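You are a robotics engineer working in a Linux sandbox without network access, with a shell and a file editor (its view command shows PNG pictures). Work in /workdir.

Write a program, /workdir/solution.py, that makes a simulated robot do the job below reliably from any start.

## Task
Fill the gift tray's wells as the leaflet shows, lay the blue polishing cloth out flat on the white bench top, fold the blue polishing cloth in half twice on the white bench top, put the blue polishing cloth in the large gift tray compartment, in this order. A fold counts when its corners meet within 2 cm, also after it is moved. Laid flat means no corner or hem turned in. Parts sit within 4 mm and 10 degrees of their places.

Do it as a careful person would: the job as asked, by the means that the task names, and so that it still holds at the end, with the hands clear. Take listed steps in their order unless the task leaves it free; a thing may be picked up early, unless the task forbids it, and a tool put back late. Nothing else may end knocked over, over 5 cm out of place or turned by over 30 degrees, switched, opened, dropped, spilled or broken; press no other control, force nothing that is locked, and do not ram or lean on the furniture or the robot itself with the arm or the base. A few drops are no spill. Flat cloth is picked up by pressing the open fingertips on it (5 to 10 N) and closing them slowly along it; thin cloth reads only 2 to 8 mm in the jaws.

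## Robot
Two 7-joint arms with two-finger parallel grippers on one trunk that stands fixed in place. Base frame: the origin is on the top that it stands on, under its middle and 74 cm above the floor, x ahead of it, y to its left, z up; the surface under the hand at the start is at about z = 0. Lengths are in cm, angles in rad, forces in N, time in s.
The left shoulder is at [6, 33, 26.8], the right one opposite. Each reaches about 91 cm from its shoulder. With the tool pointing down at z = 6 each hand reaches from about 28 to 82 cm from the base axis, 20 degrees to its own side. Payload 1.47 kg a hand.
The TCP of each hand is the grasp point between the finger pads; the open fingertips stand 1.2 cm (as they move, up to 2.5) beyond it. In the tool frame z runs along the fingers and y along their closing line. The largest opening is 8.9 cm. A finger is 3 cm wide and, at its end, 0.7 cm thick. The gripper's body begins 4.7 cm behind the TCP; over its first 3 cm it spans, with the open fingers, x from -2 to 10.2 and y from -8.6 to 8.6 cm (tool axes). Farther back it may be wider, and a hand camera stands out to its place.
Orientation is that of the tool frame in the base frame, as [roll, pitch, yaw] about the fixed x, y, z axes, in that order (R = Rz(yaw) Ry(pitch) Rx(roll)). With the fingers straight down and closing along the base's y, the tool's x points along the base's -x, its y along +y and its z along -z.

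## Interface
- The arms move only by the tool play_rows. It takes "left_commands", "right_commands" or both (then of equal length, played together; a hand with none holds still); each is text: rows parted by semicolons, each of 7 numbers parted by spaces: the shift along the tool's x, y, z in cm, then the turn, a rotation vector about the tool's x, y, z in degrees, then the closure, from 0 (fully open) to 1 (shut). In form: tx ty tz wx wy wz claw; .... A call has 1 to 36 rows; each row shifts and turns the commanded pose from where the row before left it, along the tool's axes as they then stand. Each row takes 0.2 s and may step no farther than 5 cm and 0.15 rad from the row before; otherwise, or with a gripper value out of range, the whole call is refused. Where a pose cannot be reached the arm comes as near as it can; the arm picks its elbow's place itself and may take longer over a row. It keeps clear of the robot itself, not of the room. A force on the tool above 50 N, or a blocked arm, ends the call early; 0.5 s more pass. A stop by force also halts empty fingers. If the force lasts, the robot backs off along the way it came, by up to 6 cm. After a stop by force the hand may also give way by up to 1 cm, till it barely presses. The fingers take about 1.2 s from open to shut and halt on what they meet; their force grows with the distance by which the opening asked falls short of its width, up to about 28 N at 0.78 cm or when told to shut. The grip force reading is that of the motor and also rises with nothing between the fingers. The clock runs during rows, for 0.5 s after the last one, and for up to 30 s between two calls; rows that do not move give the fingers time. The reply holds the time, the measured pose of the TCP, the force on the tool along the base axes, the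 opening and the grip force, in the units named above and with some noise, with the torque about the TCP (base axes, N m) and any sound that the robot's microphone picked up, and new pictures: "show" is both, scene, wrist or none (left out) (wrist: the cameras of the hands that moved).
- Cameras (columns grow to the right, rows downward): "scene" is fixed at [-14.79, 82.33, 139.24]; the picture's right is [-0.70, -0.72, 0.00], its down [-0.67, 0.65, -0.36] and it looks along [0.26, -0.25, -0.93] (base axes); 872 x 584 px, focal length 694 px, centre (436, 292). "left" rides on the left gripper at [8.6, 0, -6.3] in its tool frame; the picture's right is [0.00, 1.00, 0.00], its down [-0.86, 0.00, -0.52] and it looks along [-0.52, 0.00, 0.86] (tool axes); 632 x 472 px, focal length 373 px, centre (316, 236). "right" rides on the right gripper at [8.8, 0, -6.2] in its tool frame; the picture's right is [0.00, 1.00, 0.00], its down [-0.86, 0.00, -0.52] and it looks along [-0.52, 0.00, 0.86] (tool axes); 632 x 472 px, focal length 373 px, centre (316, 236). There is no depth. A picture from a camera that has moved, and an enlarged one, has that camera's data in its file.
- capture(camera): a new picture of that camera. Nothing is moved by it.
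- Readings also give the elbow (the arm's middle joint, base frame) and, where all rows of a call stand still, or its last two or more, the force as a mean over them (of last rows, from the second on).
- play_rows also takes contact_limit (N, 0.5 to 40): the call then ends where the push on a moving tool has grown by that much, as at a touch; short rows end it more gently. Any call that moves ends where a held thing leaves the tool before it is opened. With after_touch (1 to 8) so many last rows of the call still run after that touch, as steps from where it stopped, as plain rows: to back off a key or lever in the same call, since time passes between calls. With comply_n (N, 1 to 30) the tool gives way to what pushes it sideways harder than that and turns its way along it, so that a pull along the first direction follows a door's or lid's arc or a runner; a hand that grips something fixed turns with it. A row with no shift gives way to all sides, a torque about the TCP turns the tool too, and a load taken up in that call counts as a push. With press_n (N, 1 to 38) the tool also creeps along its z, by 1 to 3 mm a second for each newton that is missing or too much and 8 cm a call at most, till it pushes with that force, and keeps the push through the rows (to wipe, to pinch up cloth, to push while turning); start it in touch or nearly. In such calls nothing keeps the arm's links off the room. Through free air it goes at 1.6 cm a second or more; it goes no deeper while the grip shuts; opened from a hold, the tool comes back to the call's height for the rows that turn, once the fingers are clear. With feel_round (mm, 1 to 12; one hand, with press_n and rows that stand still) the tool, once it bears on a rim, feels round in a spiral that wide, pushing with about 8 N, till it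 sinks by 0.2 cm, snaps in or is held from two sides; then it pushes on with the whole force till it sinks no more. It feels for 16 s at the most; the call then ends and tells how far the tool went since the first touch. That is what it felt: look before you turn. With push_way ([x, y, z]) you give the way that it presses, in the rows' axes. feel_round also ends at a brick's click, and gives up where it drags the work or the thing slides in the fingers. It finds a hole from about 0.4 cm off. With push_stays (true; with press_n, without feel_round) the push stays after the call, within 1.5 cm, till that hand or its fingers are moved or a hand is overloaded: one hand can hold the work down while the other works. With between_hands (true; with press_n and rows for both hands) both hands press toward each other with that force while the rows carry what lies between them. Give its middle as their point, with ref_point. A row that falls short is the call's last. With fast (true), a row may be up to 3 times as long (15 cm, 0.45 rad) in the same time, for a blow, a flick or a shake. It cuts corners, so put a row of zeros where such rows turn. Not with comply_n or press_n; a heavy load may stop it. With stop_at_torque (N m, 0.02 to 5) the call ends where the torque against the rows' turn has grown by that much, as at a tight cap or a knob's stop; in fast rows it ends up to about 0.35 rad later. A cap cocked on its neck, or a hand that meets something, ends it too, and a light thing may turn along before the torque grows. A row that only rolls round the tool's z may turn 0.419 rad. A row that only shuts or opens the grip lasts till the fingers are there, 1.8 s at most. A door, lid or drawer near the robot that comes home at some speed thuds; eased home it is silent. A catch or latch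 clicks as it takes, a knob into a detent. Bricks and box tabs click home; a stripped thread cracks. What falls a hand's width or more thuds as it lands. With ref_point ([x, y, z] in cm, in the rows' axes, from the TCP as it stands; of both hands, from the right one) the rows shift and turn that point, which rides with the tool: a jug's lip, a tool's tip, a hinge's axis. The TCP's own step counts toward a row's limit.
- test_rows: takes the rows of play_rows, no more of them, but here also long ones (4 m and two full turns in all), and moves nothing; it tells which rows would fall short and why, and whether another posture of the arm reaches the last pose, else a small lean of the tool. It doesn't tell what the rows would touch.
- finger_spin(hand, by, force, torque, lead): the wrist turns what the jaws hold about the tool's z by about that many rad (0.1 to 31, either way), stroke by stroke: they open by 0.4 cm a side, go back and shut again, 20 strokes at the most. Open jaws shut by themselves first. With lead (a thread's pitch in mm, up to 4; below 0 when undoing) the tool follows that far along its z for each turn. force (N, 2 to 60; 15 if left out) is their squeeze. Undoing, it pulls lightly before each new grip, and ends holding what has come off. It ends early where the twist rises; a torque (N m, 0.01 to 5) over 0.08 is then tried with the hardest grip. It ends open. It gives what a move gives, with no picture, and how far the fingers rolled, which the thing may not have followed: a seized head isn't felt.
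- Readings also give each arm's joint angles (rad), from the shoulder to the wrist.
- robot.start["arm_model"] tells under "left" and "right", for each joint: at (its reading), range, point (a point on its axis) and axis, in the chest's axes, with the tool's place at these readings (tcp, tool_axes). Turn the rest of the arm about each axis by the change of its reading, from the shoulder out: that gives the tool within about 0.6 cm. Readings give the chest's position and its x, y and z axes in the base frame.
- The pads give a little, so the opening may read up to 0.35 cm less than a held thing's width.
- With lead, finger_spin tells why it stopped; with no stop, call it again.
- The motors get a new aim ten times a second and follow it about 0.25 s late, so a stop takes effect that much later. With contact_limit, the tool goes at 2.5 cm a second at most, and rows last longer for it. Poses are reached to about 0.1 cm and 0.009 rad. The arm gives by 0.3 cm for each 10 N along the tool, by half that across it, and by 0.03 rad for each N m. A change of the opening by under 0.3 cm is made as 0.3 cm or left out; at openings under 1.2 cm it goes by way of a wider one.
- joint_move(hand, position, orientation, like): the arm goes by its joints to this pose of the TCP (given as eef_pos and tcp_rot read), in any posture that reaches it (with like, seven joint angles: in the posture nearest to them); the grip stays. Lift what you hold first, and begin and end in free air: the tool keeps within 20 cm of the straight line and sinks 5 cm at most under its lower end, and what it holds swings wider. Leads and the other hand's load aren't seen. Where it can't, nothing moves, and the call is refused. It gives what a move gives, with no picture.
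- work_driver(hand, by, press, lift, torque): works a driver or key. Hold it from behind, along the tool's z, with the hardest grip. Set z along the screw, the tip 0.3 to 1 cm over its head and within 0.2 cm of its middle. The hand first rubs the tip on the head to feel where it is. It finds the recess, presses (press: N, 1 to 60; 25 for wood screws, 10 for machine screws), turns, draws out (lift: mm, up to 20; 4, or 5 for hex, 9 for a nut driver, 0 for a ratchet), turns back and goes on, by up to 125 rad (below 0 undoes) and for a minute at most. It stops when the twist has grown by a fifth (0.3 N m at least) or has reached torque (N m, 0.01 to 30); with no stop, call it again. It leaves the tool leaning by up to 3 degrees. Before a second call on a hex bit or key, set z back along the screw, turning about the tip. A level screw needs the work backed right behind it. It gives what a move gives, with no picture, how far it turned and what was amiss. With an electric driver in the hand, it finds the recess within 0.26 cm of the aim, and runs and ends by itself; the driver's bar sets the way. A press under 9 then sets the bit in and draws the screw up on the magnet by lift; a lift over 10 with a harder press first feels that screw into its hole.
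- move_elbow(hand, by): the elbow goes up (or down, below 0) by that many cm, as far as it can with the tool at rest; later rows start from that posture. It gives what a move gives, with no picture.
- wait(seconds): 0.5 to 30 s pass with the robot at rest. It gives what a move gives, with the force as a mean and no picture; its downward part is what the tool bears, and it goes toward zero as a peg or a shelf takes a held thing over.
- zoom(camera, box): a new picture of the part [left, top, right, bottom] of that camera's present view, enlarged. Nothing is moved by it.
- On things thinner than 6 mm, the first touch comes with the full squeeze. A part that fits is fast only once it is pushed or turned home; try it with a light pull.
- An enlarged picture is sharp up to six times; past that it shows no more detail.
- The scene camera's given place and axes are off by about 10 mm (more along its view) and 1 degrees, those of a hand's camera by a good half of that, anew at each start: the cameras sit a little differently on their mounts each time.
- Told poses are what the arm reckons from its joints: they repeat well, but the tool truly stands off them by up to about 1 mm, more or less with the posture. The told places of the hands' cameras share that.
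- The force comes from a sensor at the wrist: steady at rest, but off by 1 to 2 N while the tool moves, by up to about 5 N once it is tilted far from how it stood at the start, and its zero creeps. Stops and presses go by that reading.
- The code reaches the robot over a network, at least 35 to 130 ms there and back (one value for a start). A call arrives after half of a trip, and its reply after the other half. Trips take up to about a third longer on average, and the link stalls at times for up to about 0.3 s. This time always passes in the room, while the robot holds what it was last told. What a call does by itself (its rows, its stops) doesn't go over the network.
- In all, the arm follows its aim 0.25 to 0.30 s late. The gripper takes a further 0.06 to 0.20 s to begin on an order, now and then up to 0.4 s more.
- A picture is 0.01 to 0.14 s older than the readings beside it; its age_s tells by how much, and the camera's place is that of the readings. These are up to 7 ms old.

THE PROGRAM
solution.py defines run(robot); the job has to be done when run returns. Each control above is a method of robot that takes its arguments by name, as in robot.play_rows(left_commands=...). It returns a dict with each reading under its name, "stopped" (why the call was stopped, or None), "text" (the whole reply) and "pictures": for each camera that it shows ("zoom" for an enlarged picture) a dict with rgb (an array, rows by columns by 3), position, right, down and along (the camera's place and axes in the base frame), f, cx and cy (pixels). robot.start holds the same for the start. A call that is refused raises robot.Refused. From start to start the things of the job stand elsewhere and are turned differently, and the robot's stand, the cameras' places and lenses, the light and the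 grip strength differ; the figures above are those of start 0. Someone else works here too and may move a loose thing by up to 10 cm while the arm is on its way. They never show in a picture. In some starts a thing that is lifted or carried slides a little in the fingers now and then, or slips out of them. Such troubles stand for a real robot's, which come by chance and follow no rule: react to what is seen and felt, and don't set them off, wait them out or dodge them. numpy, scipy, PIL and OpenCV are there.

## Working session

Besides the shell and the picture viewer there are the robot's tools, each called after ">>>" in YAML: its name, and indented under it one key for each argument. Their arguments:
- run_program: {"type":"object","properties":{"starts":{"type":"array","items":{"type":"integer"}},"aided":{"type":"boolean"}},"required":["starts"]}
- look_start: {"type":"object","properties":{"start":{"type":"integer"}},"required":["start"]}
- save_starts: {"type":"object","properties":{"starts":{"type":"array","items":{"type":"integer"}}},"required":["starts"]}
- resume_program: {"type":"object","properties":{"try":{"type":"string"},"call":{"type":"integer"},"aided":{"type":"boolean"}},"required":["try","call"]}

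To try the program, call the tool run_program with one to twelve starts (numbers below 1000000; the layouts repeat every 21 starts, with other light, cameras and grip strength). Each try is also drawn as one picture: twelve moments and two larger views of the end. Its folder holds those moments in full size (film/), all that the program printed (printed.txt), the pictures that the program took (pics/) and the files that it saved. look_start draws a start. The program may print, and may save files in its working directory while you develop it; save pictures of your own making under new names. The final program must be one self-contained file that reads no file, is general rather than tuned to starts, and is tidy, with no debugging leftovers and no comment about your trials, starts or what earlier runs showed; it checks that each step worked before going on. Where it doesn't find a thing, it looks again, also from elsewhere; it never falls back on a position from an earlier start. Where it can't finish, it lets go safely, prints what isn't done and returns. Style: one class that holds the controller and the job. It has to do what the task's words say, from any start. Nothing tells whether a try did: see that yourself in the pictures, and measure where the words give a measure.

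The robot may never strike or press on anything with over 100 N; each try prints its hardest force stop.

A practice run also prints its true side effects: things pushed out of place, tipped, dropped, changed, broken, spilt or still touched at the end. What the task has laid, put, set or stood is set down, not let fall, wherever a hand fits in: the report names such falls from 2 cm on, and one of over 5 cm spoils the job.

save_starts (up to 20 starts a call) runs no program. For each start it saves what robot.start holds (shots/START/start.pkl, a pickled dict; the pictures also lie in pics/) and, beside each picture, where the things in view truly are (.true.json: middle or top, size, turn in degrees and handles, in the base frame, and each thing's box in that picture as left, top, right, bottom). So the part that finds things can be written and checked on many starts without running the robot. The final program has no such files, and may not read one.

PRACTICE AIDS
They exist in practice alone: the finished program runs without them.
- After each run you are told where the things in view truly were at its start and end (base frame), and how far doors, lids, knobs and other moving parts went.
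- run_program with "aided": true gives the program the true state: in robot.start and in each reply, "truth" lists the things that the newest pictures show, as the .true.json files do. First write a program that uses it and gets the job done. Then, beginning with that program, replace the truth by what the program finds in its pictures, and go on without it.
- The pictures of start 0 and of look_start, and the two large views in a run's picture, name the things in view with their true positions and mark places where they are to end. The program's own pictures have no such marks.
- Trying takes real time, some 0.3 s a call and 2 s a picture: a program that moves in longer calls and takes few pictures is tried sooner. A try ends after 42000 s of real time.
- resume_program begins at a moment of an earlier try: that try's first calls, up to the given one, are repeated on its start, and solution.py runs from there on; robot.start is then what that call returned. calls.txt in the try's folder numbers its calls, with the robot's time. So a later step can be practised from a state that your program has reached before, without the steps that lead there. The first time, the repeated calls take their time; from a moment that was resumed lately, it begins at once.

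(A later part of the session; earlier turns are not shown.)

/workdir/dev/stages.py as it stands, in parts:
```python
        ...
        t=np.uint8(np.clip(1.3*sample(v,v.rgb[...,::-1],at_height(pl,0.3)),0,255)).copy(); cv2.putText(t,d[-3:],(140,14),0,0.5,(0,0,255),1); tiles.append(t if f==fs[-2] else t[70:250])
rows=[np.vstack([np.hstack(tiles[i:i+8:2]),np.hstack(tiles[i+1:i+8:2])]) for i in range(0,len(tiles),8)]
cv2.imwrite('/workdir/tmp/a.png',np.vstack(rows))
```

>>> run_program:
  starts: [249,250,251,252,253,254,255,256]

```text
start 249: the program ran to its end; ended at 4421 s after 1938 calls; force stops 0; side effects: none; picture: runs/155_start249/film.png
truly, at the start (base frame, cm): gift tray middle [14.7, 68.6, 1.1], turned -81.0 degrees; napkin ring middle [48.5, 38.5, 1.4], turned -78.0 degrees; thimble middle [37.7, 27.0, 1.4], turned -66.0 degrees; napkin ring middle [36.2, 68.7, 1.4], turned -73.0 degrees; pill pot middle [38.9, 44.3, 1.6], turned -122.0 degrees; polish phial middle [30.5, 49.9, 2.6], turned -78.0 degrees; brooch mount middle [13.7, 90.0, 1.3], turned -102.0 degrees; blue polishing cloth middle [19.5, 44.7, 1.6], its own corners [[13.7, 49.4, 0.1], [9.6, 43.4, 1.0], [29.2, 41.0, 0.1], [22.7, 53.4, 0.1]], 26% lying open; white bench top top [29.6, 19.2, 0.0], turned -90.0 degrees; large gift tray compartment top [8.5, 67.6, 0.4], turned -81.0 degrees; yellow t-shirt middle [19.9, -7.1, 3.2], its own corners (two of the hem, then the upper outer ends) [[12.0, -7.5, 0.1], [19.2, -6.7, 0.1], [24.8, -16.9, 0.1], [14.4, 0.6, 0.1]], the middle of its top edge [28.3, -9.3, 0.5], 20% lying open
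truly, at the end (base frame, cm): gift tray middle [14.7, 68.6, 1.1], turned -81.0 degrees; napkin ring middle [20.3, 76.0, 1.9], turned -92.0 degrees; thimble middle [21.3, 69.7, 1.9], turned -87.0 degrees; napkin ring middle [22.2, 63.3, 1.9], turned -88.0 degrees; pill pot middle [26.3, 76.9, 2.1], turned 118.0 degrees; polish phial middle [27.3, 70.6, 3.1], turned -64.0 degrees; brooch mount middle [28.3, 64.4, 1.8], turned -81.0 degrees; blue polishing cloth middle [9.3, 67.0, 1.1], its own corners [[1.7, 72.5, 0.7], [1.4, 72.3, 0.7], [1.8, 73.7, 0.9], [2.0, 72.9, 1.1]], 25% lying open; white bench top top [29.6, 19.2, 0.0], turned -90.0 degrees; large gift tray compartment top [8.6, 67.7, 0.4], turned -81.0 degrees; yellow t-shirt middle [19.9, -7.1, 3.2], its own corners (two of the hem, then the upper outer ends) [[12.0, -7.5, 0.1], [19.2, -6.7, 0.1], [24.8, -16.9, 0.1], [14.4, 0.6, 0.1]], the middle of its top edge [28.3, -9.3, 0.5], 20% lying open; leaflet middle [50.6, 73.0, 13.3], turned -89.0 degrees

start 250: the program ran to its end; ended at 1441 s after 679 calls; force stops 0; side effects: none; picture: runs/155_start250/film.png
truly, at the start (base frame, cm): gift tray middle [13.9, 77.6, 1.1], turned -82.0 degrees; napkin ring middle [33.3, 50.1, 1.4], turned -52.0 degrees; thimble middle [39.2, 33.8, 1.4], turned -88.0 degrees; napkin ring middle [39.6, 66.6, 1.4], turned -102.0 degrees; pill pot middle [33.7, 42.8, 1.6], turned -66.0 degrees; polish phial middle [32.5, 59.2, 2.6], turned -78.0 degrees; brooch mount middle [19.9, 95.6, 1.3], turned -92.0 degrees; blue polishing cloth middle [19.5, 44.7, 1.6], its own corners [[13.7, 49.4, 0.1], [9.6, 43.4, 1.0], [29.2, 41.0, 0.1], [22.7, 53.4, 0.1]], 26% lying open; white bench top top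 [29.6, 19.2, 0.0], turned -90.0 degrees; large gift tray compartment top [7.7, 76.7, 0.4], turned -82.0 degrees; yellow t-shirt middle [19.9, -7.1, 3.2], its own corners (two of the hem, then the upper outer ends) [[12.0, -7.5, 0.1], [19.2, -6.7, 0.1], [24.8, -16.9, 0.1], [14.4, 0.6, 0.1]], the middle of its top edge [28.3, -9.3, 0.5], 20% lying open
truly, at the end (base frame, cm): gift tray middle [14.0, 77.6, 1.1], turned -82.0 degrees; napkin ring middle [19.5, 84.8, 1.9], turned -71.0 degrees; thimble middle [20.5, 78.5, 1.9], turned -89.0 degrees; napkin ring middle [21.6, 72.3, 1.9], turned -87.0 degrees; pill pot middle [25.5, 85.8, 2.1], turned -177.0 degrees; polish phial middle [26.6, 79.4, 3.1], turned -75.0 degrees; brooch mount middle [27.4, 73.0, 1.8], turned -82.0 degrees; blue polishing cloth middle [8.1, 76.6, 0.8], its own corners [[0.2, 81.7, 0.7], [0.3, 81.8, 0.6], [0.2, 81.9, 1.5], [-0.1, 81.9, 0.7]], 26% lying open; large gift tray compartment top [7.8, 76.7, 0.4], turned -82.0 degrees; yellow t-shirt middle [19.9, -7.1, 3.2], its own corners (two of the hem, then the upper outer ends) [[12.0, -7.5, 0.1], [19.2, -6.7, 0.1], [24.8, -16.9, 0.1], [14.4, 0.6, 0.1]], the middle of its top edge [28.3, -9.3, 0.5], 20% lying open; leaflet middle [53.1, 68.0, 13.3], turned -90.0 degrees

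start 251: the program ran to its end; ended at 2299 s after 1031 calls; force stops 0; side effects: none; picture: runs/155_start251/film.png
truly, at the start (base frame, cm): gift tray middle [17.0, 71.0, 1.1], turned -91.0 degrees; napkin ring middle [44.6, 38.6, 1.4], turned -110.0 degrees; thimble middle [30.4, 31.5, 1.4], turned -62.0 degrees; napkin ring middle [38.3, 68.0, 1.4], turned -80.0 degrees; pill pot middle [34.0, 41.2, 1.6], turned -107.0 degrees; polish phial middle [31.7, 53.7, 2.6], turned -107.0 degrees; brooch mount middle [21.5, 89.5, 1.3], turned -82.0 degrees; blue polishing cloth middle [19.5, 44.7, 1.6], its own corners [[13.7, 49.4, 0.1], [9.6, 43.4, 1.0], [29.2, 41.0, 0.1], [22.7, 53.4, 0.1]], 26% lying open; white bench top top [29.6, 19.2, 0.0], turned -90.0 degrees; large gift tray compartment top [10.8, 71.0, 0.4], turned -91.0 degrees; yellow t-shirt middle [19.9, -7.1, 3.2], its own corners (two of the hem, then the upper outer ends) [[12.0, -7.5, 0.1], [19.2, -6.7, 0.1], [24.8, -16.9, 0.1], [14.4, 0.6, 0.1]], the middle of its top edge [28.3, -9.3, 0.5], 20% lying open
truly, at the end (base frame, cm): gift tray middle [17.2, 71.0, 1.1], turned -91.0 degrees; napkin ring middle [23.6, 64.6, 1.9], turned -125.0 degrees; thimble middle [23.8, 70.9, 1.9], turned -77.0 degrees; napkin ring middle [24.0, 77.3, 1.9], turned -95.0 degrees; pill pot middle [30.0, 77.1, 2.1], turned 178.0 degrees; polish phial middle [29.9, 70.8, 3.1], turned -108.0 degrees; brooch mount middle [29.7, 64.4, 1.8], turned -91.0 degrees; blue polishing cloth middle [11.1, 70.4, 1.1], its own corners [[3.9, 77.2, 0.8], [5.0, 77.8, 0.8], [6.1, 77.4, 0.6], [4.3, 77.2, 0.9]], 25% lying open; large gift tray compartment top [10.9, 71.1, 0.4], turned -91.0 degrees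; yellow t-shirt middle [19.9, -7.1, 3.2], its own corners (two of the hem, then the upper outer ends) [[12.0, -7.5, 0.1], [19.2, -6.7, 0.1], [24.8, -16.9, 0.1], [14.4, 0.6, 0.1]], the middle of its top edge [28.3, -9.3, 0.5], 20% lying open; leaflet middle [52.1, 75.0, 13.3], turned -89.0 degrees

start 252: the program ran to its end; ended at 792 s after 387 calls; force stops 0; side effects: none; picture: runs/155_start252/film.png
truly, at the start (base frame, cm): gift tray middle [23.1, 80.3, 1.1], turned -88.0 degrees; napkin ring middle [45.9, 43.6, 1.4], turned -110.0 degrees; thimble middle [36.8, 26.2, 1.4], turned -66.0 degrees; napkin ring middle [30.1, 62.7, 1.4], turned -126.0 degrees; pill pot middle [29.4, 32.3, 1.6], turned -116.0 degrees; polish phial middle [34.5, 46.4, 2.6], turned -54.0 degrees; brooch mount middle [10.3, 95.4, 1.3], turned -62.0 degrees; blue polishing cloth middle [19.5, 44.7, 1.6], its own corners [[13.7, 49.4, 0.1], [9.6, 43.4, 1.0], [29.2, 41.0, 0.1], [22.7, 53.4, 0.1]], 26% lying open; white bench top top [29.6, 19.2, 0.0], turned -90.0 degrees; large gift tray compartment top [16.8, 80.1, 0.4], turned -88.0 degrees; yellow t-shirt middle [19.9, -7.1, 3.2], its own corners (two of the hem, then the upper outer ends) [[12.0, -7.5, 0.1], [19.2, -6.7, 0.1], [24.8, -16.9, 0.1], [14.4, 0.6, 0.1]], the middle of its top edge [28.3, -9.3, 0.5], 20% lying open
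truly, at the end (base frame, cm): gift tray middle [23.2, 80.3, 1.1], turned -88.0 degrees; napkin ring middle [29.9, 74.1, 1.9], turned -66.0 degrees; thimble middle [29.7, 80.5, 1.9], turned -66.0 degrees; napkin ring middle [29.6, 86.9, 1.9], turned -141.0 degrees; pill pot middle [35.7, 87.1, 2.1], turned -116.0 degrees; polish phial middle [35.8, 80.7, 3.1], turned -54.0 degrees; brooch mount middle [36.0, 74.4, 1.8], turned -88.0 degrees; blue polishing cloth middle [17.5, 80.6, 1.0], its own corners [[11.1, 73.6, 0.6], [11.2, 74.4, 0.6], [10.9, 74.2, 1.3], [10.8, 74.0, 1.2]], 26% lying open; large gift tray compartment top [16.9, 80.1, 0.4], turned -88.0 degrees; yellow t-shirt middle [19.9, -7.1, 3.2], its own corners (two of the hem, then the upper outer ends) [[12.0, -7.5, 0.1], [19.2, -6.7, 0.1], [24.8, -16.9, 0.1], [14.4, 0.6, 0.1]], the middle of its top edge [28.3, -9.3, 0.5], 20% lying open; leaflet middle [52.0, 72.0, 13.3], turned -88.0 degrees

start 253: the program ran to its end; ended at 1040 s after 515 calls; force stops 0; side effects: none; picture: runs/155_start253/film.png
truly, at the start (base frame, cm): gift tray middle [14.2, 76.0, 1.1], turned -89.0 degrees; napkin ring middle [31.1, 48.4, 1.4], turned -72.0 degrees; thimble middle [28.2, 27.5, 1.4], turned -91.0 degrees; napkin ring middle [28.0, 58.0, 1.4], turned -84.0 degrees; pill pot middle [35.2, 41.5, 1.6], turned -100.0 degrees; polish phial middle [37.7, 49.7, 2.6], turned -80.0 degrees; brooch mount middle [18.0, 93.5, 1.3], turned -98.0 degrees; blue polishing cloth middle [19.5, 44.7, 1.6], its own corners [[13.7, 49.4, 0.1], [9.6, 43.4, 1.0], [29.2, 41.0, 0.1], [22.7, 53.4, 0.1]], 26% lying open; white bench top top [29.6, 19.2, 0.0], turned -90.0 degrees; large gift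 tray compartment top [8.0, 75.9, 0.4], turned -89.0 degrees; yellow t-shirt middle [19.9, -7.1, 3.2], its own corners (two of the hem, then the upper outer ends) [[12.0, -7.5, 0.1], [19.2, -6.7, 0.1], [24.8, -16.9, 0.1], [14.4, 0.6, 0.1]], the middle of its top edge [28.3, -9.3, 0.5], 20% lying open
truly, at the end (base frame, cm): gift tray middle [14.2, 76.0, 1.1], turned -89.0 degrees; napkin ring middle [20.8, 82.5, 1.9], turned -74.0 degrees; thimble middle [20.9, 76.1, 1.9], turned -45.0 degrees; napkin ring middle [20.9, 69.7, 1.9], turned -98.0 degrees; pill pot middle [26.8, 82.6, 2.1], turned 169.0 degrees; polish phial middle [27.0, 76.2, 3.1], turned -80.0 degrees; brooch mount middle [27.0, 69.7, 1.8], turned -89.0 degrees; blue polishing cloth middle [8.2, 75.6, 0.8], its own corners [[1.2, 81.8, 0.7], [1.6, 82.1, 0.6], [0.9, 81.5, 1.3], [0.9, 82.1, 1.3]], 26% lying open; large gift tray compartment top [8.0, 75.9, 0.4], turned -89.0 degrees; yellow t-shirt middle [19.9, -7.1, 3.2], its own corners (two of the hem, then the upper outer ends) [[12.0, -7.5, 0.1], [19.2, -6.7, 0.1], [24.8, -16.9, 0.1], [14.4, 0.6, 0.1]], the middle of its top edge [28.3, -9.3, 0.5], 20% lying open; leaflet middle [52.3, 75.8, 13.3], turned -93.0 degrees

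start 254: the program ran to its end; ended at 816 s after 419 calls; force stops 0; side effects: none; picture: runs/155_start254/film.png
truly, at the start (base frame, cm): gift tray middle [16.7, 78.7, 1.1], turned -90.0 degrees; napkin ring middle [36.5, 51.2, 1.4], turned -115.0 degrees; thimble middle [41.9, 33.0, 1.4], turned -81.0 degrees; napkin ring middle [31.8, 61.0, 1.4], turned -109.0 degrees; pill pot middle [33.7, 41.7, 1.6], turned -77.0 degrees; polish phial middle [24.8, 63.9, 2.6], turned -66.0 degrees; brooch mount middle [17.0, 93.6, 1.3], turned -89.0 degrees; blue polishing cloth middle [19.5, 44.7, 1.6], its own corners [[13.6, 49.4, 0.1], [9.6, 43.4, 1.0], [29.2, 41.0, 0.1], [22.7, 53.4, 0.1]], 26% lying open; white bench top top [29.6, 19.2, 0.0], turned -90.0 degrees; large gift tray compartment top [10.5, 78.7, 0.4], turned -90.0 degrees; yellow t-shirt middle [19.9, -7.1, 3.2], its own corners (two of the hem, then the upper outer ends) [[12.0, -7.5, 0.1], [19.2, -6.7, 0.1], [24.8, -16.9, 0.1], [14.4, 0.6, 0.1]], the middle of its top edge [28.3, -9.3, 0.5], 20% lying open
truly, at the end (base frame, cm): gift tray middle [16.7, 78.7, 1.1], turned -90.0 degrees; napkin ring middle [23.3, 72.3, 1.9], turned -150.0 degrees; thimble middle [23.3, 78.7, 1.9], turned -96.0 degrees; napkin ring middle [23.3, 85.1, 1.9], turned 132.0 degrees; pill pot middle [29.4, 85.1, 2.1], turned -137.0 degrees; polish phial middle [29.4, 78.7, 3.1], turned -66.0 degrees; brooch mount middle [29.5, 72.3, 1.8], turned -90.0 degrees; blue polishing cloth middle [11.1, 78.9, 1.0], its own corners [[4.5, 72.9, 0.7], [4.4, 72.7, 0.6], [4.0, 72.2, 1.4], [3.9, 72.5, 1.2]], 26% lying open; white bench top top [29.6, 19.2, 0.0], turned -90.0 degrees; large gift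 tray compartment top [10.5, 78.7, 0.4], turned -90.0 degrees; yellow t-shirt middle [19.9, -7.1, 3.2], its own corners (two of the hem, then the upper outer ends) [[12.0, -7.5, 0.1], [19.2, -6.7, 0.1], [24.8, -16.9, 0.1], [14.4, 0.6, 0.1]], the middle of its top edge [28.3, -9.3, 0.5], 20% lying open; leaflet middle [51.7, 72.5, 13.3], turned -93.0 degrees

start 255: the program ran to its end; ended at 1480 s after 706 calls; force stops 0; side effects: none; picture: runs/155_start255/film.png
truly, at the start (base frame, cm): gift tray middle [24.7, 80.4, 1.1], turned -92.0 degrees; napkin ring middle [38.4, 51.7, 1.4], turned -97.0 degrees; thimble middle [38.3, 28.3, 1.4], turned -91.0 degrees; napkin ring middle [34.8, 64.1, 1.4], turned -72.0 degrees; pill pot middle [27.7, 32.4, 1.6], turned -110.0 degrees; polish phial middle [28.1, 52.6, 2.6], turned -91.0 degrees; brooch mount middle [4.1, 95.1, 1.3], turned -110.0 degrees; blue polishing cloth middle [19.5, 44.7, 1.6], its own corners [[13.7, 49.4, 0.1], [9.6, 43.4, 1.0], [29.2, 41.0, 0.1], [22.7, 53.4, 0.1]], 26% lying open; white bench top top [29.6, 19.2, 0.0], turned -90.0 degrees; large gift tray compartment top [18.5, 80.6, 0.4], turned -92.0 degrees; yellow t-shirt middle [19.9, -7.1, 3.2], its own corners (two of the hem, then the upper outer ends) [[12.0, -7.5, 0.1], [19.2, -6.7, 0.1], [24.8, -16.9, 0.1], [14.4, 0.6, 0.1]], the middle of its top edge [28.3, -9.3, 0.5], 20% lying open
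truly, at the end (base frame, cm): gift tray middle [24.8, 80.4, 1.1], turned -92.0 degrees; napkin ring middle [31.6, 86.6, 1.9], turned -126.0 degrees; thimble middle [31.4, 80.2, 1.9], turned -106.0 degrees; napkin ring middle [31.2, 73.7, 1.9], turned -86.0 degrees; pill pot middle [37.8, 86.4, 2.1], turned -20.0 degrees; polish phial middle [37.5, 80.0, 3.1], turned -76.0 degrees; brooch mount middle [37.2, 73.6, 1.8], turned -92.0 degrees; blue polishing cloth middle [19.1, 81.7, 0.9], its own corners [[12.4, 74.5, 0.8], [12.0, 74.9, 1.1], [12.5, 75.2, 1.0], [12.2, 75.6, 0.6]], 26% lying open; white bench top top [29.6, 19.2, 0.0], turned -90.0 degrees; large gift tray compartment top [18.6, 80.6, 0.4], turned -92.0 degrees; yellow t-shirt middle [19.9, -7.1, 3.2], its own corners (two of the hem, then the upper outer ends) [[12.0, -7.5, 0.1], [19.2, -6.7, 0.1], [24.8, -16.9, 0.1], [14.4, 0.6, 0.1]], the middle of its top edge [28.3, -9.3, 0.5], 20% lying open; leaflet middle [53.0, 70.0, 13.3], turned -90.0 degrees

start 256: the program ran to its end; ended at 737 s after 375 calls; force stops 0; side effects: none; picture: runs/155_start256/film.png
truly, at the start (base frame, cm): gift tray middle [17.0, 79.8, 1.1], turned -86.0 degrees; napkin ring middle [31.5, 54.1, 1.4], turned -62.0 degrees; thimble middle [26.7, 22.9, 1.4], turned -83.0 degrees; napkin ring middle [27.5, 64.3, 1.4], turned -63.0 degrees; pill pot middle [44.6, 34.2, 1.6], turned -109.0 degrees; polish phial middle [37.8, 55.9, 2.6], turned -105.0 degrees; brooch mount middle [9.8, 95.5, 1.3], turned -82.0 degrees; blue polishing cloth middle [19.5, 44.7, 1.6], its own corners [[13.7, 49.4, 0.1], [9.6, 43.4, 1.0], [29.2, 41.0, 0.1], [22.7, 53.4, 0.1]], 26% lying open; white bench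 top top [29.6, 19.2, 0.0], turned -90.0 degrees; large gift tray compartment top [10.7, 79.3, 0.4], turned -86.0 degrees; yellow t-shirt middle [19.9, -7.1, 3.2], its own corners (two of the hem, then the upper outer ends) [[12.0, -7.5, 0.1], [19.2, -6.7, 0.1], [24.8, -16.9, 0.1], [14.4, 0.6, 0.1]], the middle of its top edge [28.3, -9.3, 0.5], 20% lying open
truly, at the end (base frame, cm): gift tray middle [17.0, 79.7, 1.1], turned -86.0 degrees; napkin ring middle [24.1, 73.9, 1.9], turned -78.0 degrees; thimble middle [23.6, 80.3, 1.9], turned 81.0 degrees; napkin ring middle [23.1, 86.7, 1.9], turned -78.0 degrees; pill pot middle [29.1, 87.1, 2.1], turned -154.0 degrees; polish phial middle [29.7, 80.7, 3.1], turned -105.0 degrees; brooch mount middle [30.2, 74.3, 1.8], turned -86.0 degrees; blue polishing cloth middle [11.7, 79.0, 1.0], its own corners [[4.5, 84.4, 0.7], [4.5, 84.5, 0.6], [3.8, 85.1, 1.4], [3.9, 84.7, 1.1]], 26% lying open; white bench top top [29.6, 19.2, 0.0], turned -90.0 degrees; large gift tray compartment top [10.7, 79.3, 0.4], turned -86.0 degrees; yellow t-shirt middle [19.9, -7.1, 3.2], its own corners (two of the hem, then the upper outer ends) [[12.0, -7.5, 0.1], [19.2, -6.7, 0.1], [24.8, -16.9, 0.1], [14.4, 0.6, 0.1]], the middle of its top edge [28.3, -9.3, 0.5], 20% lying open; leaflet middle [52.6, 62.2, 13.3], turned -88.0 degrees
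```

```bash
cd /workdir; python3 - <<'E'
import numpy as np
D={247:([16.3,72.9,-93],[[28.6,65.8],[29.0,72.2],[29.3,78.7],[23.0,72.5],[23.2,78.9],[22.5,66.1]],[[4.3,79.5,0.6],[5.0,80.0,0.6],[3.4,79.5,1.3],[3.5,79.9,1.1]]),
248:([15.8,76.9,-93],[[28.2,69.8],[28.5,76.2],[28.8,82.6],[22.3,76.5],[22.7,82.9],[22.1,70.2]],[[3.9,71.0,0.7],[3.4,71.0,0.6],[3.2,70.8,1.2],[2.2,71.5,1.3]]),
249:([14.7,68.6,-81],[[28.3,64.4],[27.3,70.6],[26.3,76.9],[21.3,69.7],[20.3,76.0],[22.2,63.3]],[[1.7,72.5,0.7],[1.4,72.3,0.7],[1.8,73.7,0.9],[2.0,72.9,1.1]]),
250:([14.0,77.6,-82],[[27.4,73.0],[26.6,79.4],[25.5,85.8],[20.5,78.5],[19.5,84.8],[21.6,72.3]],[[0.2,81.7,0.7],[0.3,81.8,0.6],[0.2,81.9,1.5],[-0.1,81.9,0.7]]),
251:([17.2,71.0,-91],[[29.7,64.4],[29.9,70.8],[30.0,77.1],[23.8,70.9],[24.0,77.3],[23.6,64.6]],[[3.9,77.2,0.8],[5.0,77.8,0.8],[6.1,77.4,0.6],[4.3,77.2,0.9]]),
252:([23.2,80.3,-88],[[36.0,74.4],[35.8,80.7],[35.7,87.1],[29.7,80.5],[29.6,86.9],[29.9,74.1]],[[11.1,73.6,0.6],[11.2,74.4,0.6],[10.9,74.2,1.3],[10.8,74.0,1.2]]),
253:([14.2,76.0,-89],[[27.0,69.7],[27.0,76.2],[26.8,82.6],[20.9,76.1],[20.8,82.5],[20.9,69.7]],[[1.2,81.8,0.7],[1.6,82.1,0.6],[0.9,81.5,1.3],[0.9,82.1,1.3]]),
254:([16.7,78.7,-90],[[29.5,72.3],[29.4,78.7],[29.4,85.1],[23.3,78.7],[23.3,85.1],[23.3,72.3]],[[4.5,72.9,0.7],[4.4,72.7,0.6],[4.0,72.2,1.4],[3.9,72.5,1.2]]),
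255:([24.8,80.4,-92],[[37.2,73.6],[37.5,80.0],[37.8,86.4],[31.4,80.2],[31.6,86.6],[31.2,73.7]],[[12.4,74.5,0.8],[12.0,74.9,1.1],[12.5,75.2,1.0],[12.2,75.6,0.6]]),
256:([17.0,79.7,-86],[[30.2,74.3],[29.7,80.7],[29.1,87.1],[23.6,80.3],[23.1,86.7],[24.1,73.9]],[[4.5,84.4,0.7],[4.5,84.5,0.6],[3.8,85.1,1.4],[3.9,84.7,1.1]])}
W=np.array([12.7-6.4j,12.7,12.7+6.4j,6.6,6.6+6.4j,6.6-6.4j])
for k,(t,p,c) in D.items():
    c=np.array(c); print(k,'gap %.2f'%np.linalg.norm(c[:,None]-c,axis=2).max(),'parts %.2f'%abs(np.array(p)@[1,1j]-(t[0]+1j*t[1]+W*np.exp(1j*np.radians(t[2]+90)))).max())
E
sed -i 's/tiles\[i:i+8:2\]/tiles[i:i+10:2]/; s/tiles\[i+1:i+8:2\]/tiles[i+1:i+10:2]/; s/range(0,len(tiles),8)/range(0,len(tiles),10)/' dev/stages.py; python3 dev/stages.py '15[45]_*' | grep -v "area 0.[45]"; cat runs/15[45]_*/printed.txt; cmp solution.py tmp/clean_154.py
```

```text
247 gap 1.82 parts 0.12
248 gap 1.87 parts 0.11
249 gap 1.47 parts 0.15
250 gap 0.91 parts 0.21
251 gap 2.22 parts 0.14
252 gap 0.94 parts 0.13
253 gap 1.16 parts 0.12
254 gap 1.11 parts 0.10
255 gap 1.14 parts 0.10
256 gap 1.22 parts 0.18
247 folds begun 1
247 468_left.json 15 area 1.01 [28.35 28.72 29.33 28.72] blunt [0.37 0.64 0.4  0.61]
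248 folds begun 1
248 341_left.json 7 area 1.03 [29.22 28.64 29.33 29.14] blunt [0.83 0.61 0.26 0.16]
249 folds begun 2
249 1909_left.json 82 area 1.02 [29.19 29.02 28.75 28.81] blunt [0.19 0.71 0.69 0.55]
250 folds begun 1
250 625_left.json 21 area 1.00 [28.6  28.46 29.19 28.9 ] blunt [0.34 0.42 0.49 0.7 ]
251 folds begun 1
251 987_left.json 38 area 1.04 [29.51 29.38 29.53 29.09] blunt [0.99 0.37 0.54 0.52]
252 folds begun 1
252 319_left.json 7 area 1.00 [28.83 28.68 28.9  28.49] blunt [0.62 0.47 0.25 0.27]
253 folds begun 1
253 453_left.json 13 area 1.02 [28.82 28.99 29.16 28.73] blunt [0.52 0.07 0.28 0.61]
254 folds begun 1
254 352_left.json 7 area 0.99 [28.58 28.67 28.81 27.99] blunt [0.42 0.8  0.36 0.45]
255 folds begun 1
255 654_left.json 21 area 0.97 [27.95 28.14 28.48 28.36] blunt [0.54 0.45 0.61 0.44]
256 folds begun 1
256 306_left.json 6 area 1.00 [28.1  28.12 29.26 29.28] blunt [0.83 0.66 0.19 1.03]
```

View /workdir/tmp/a.png

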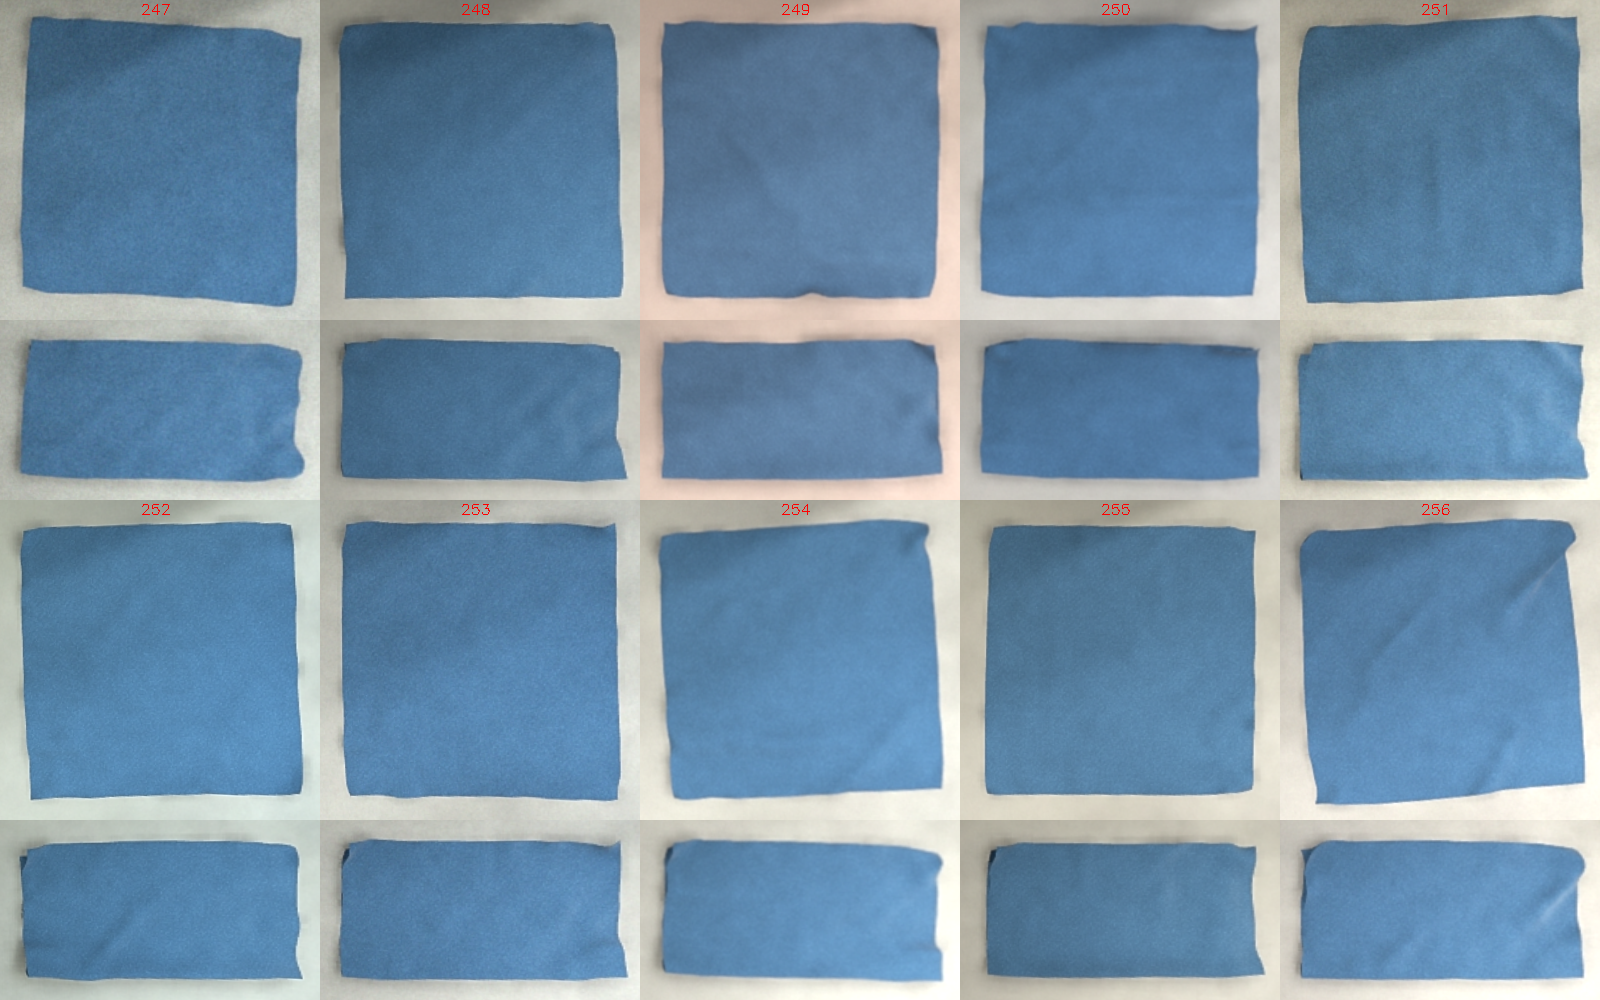

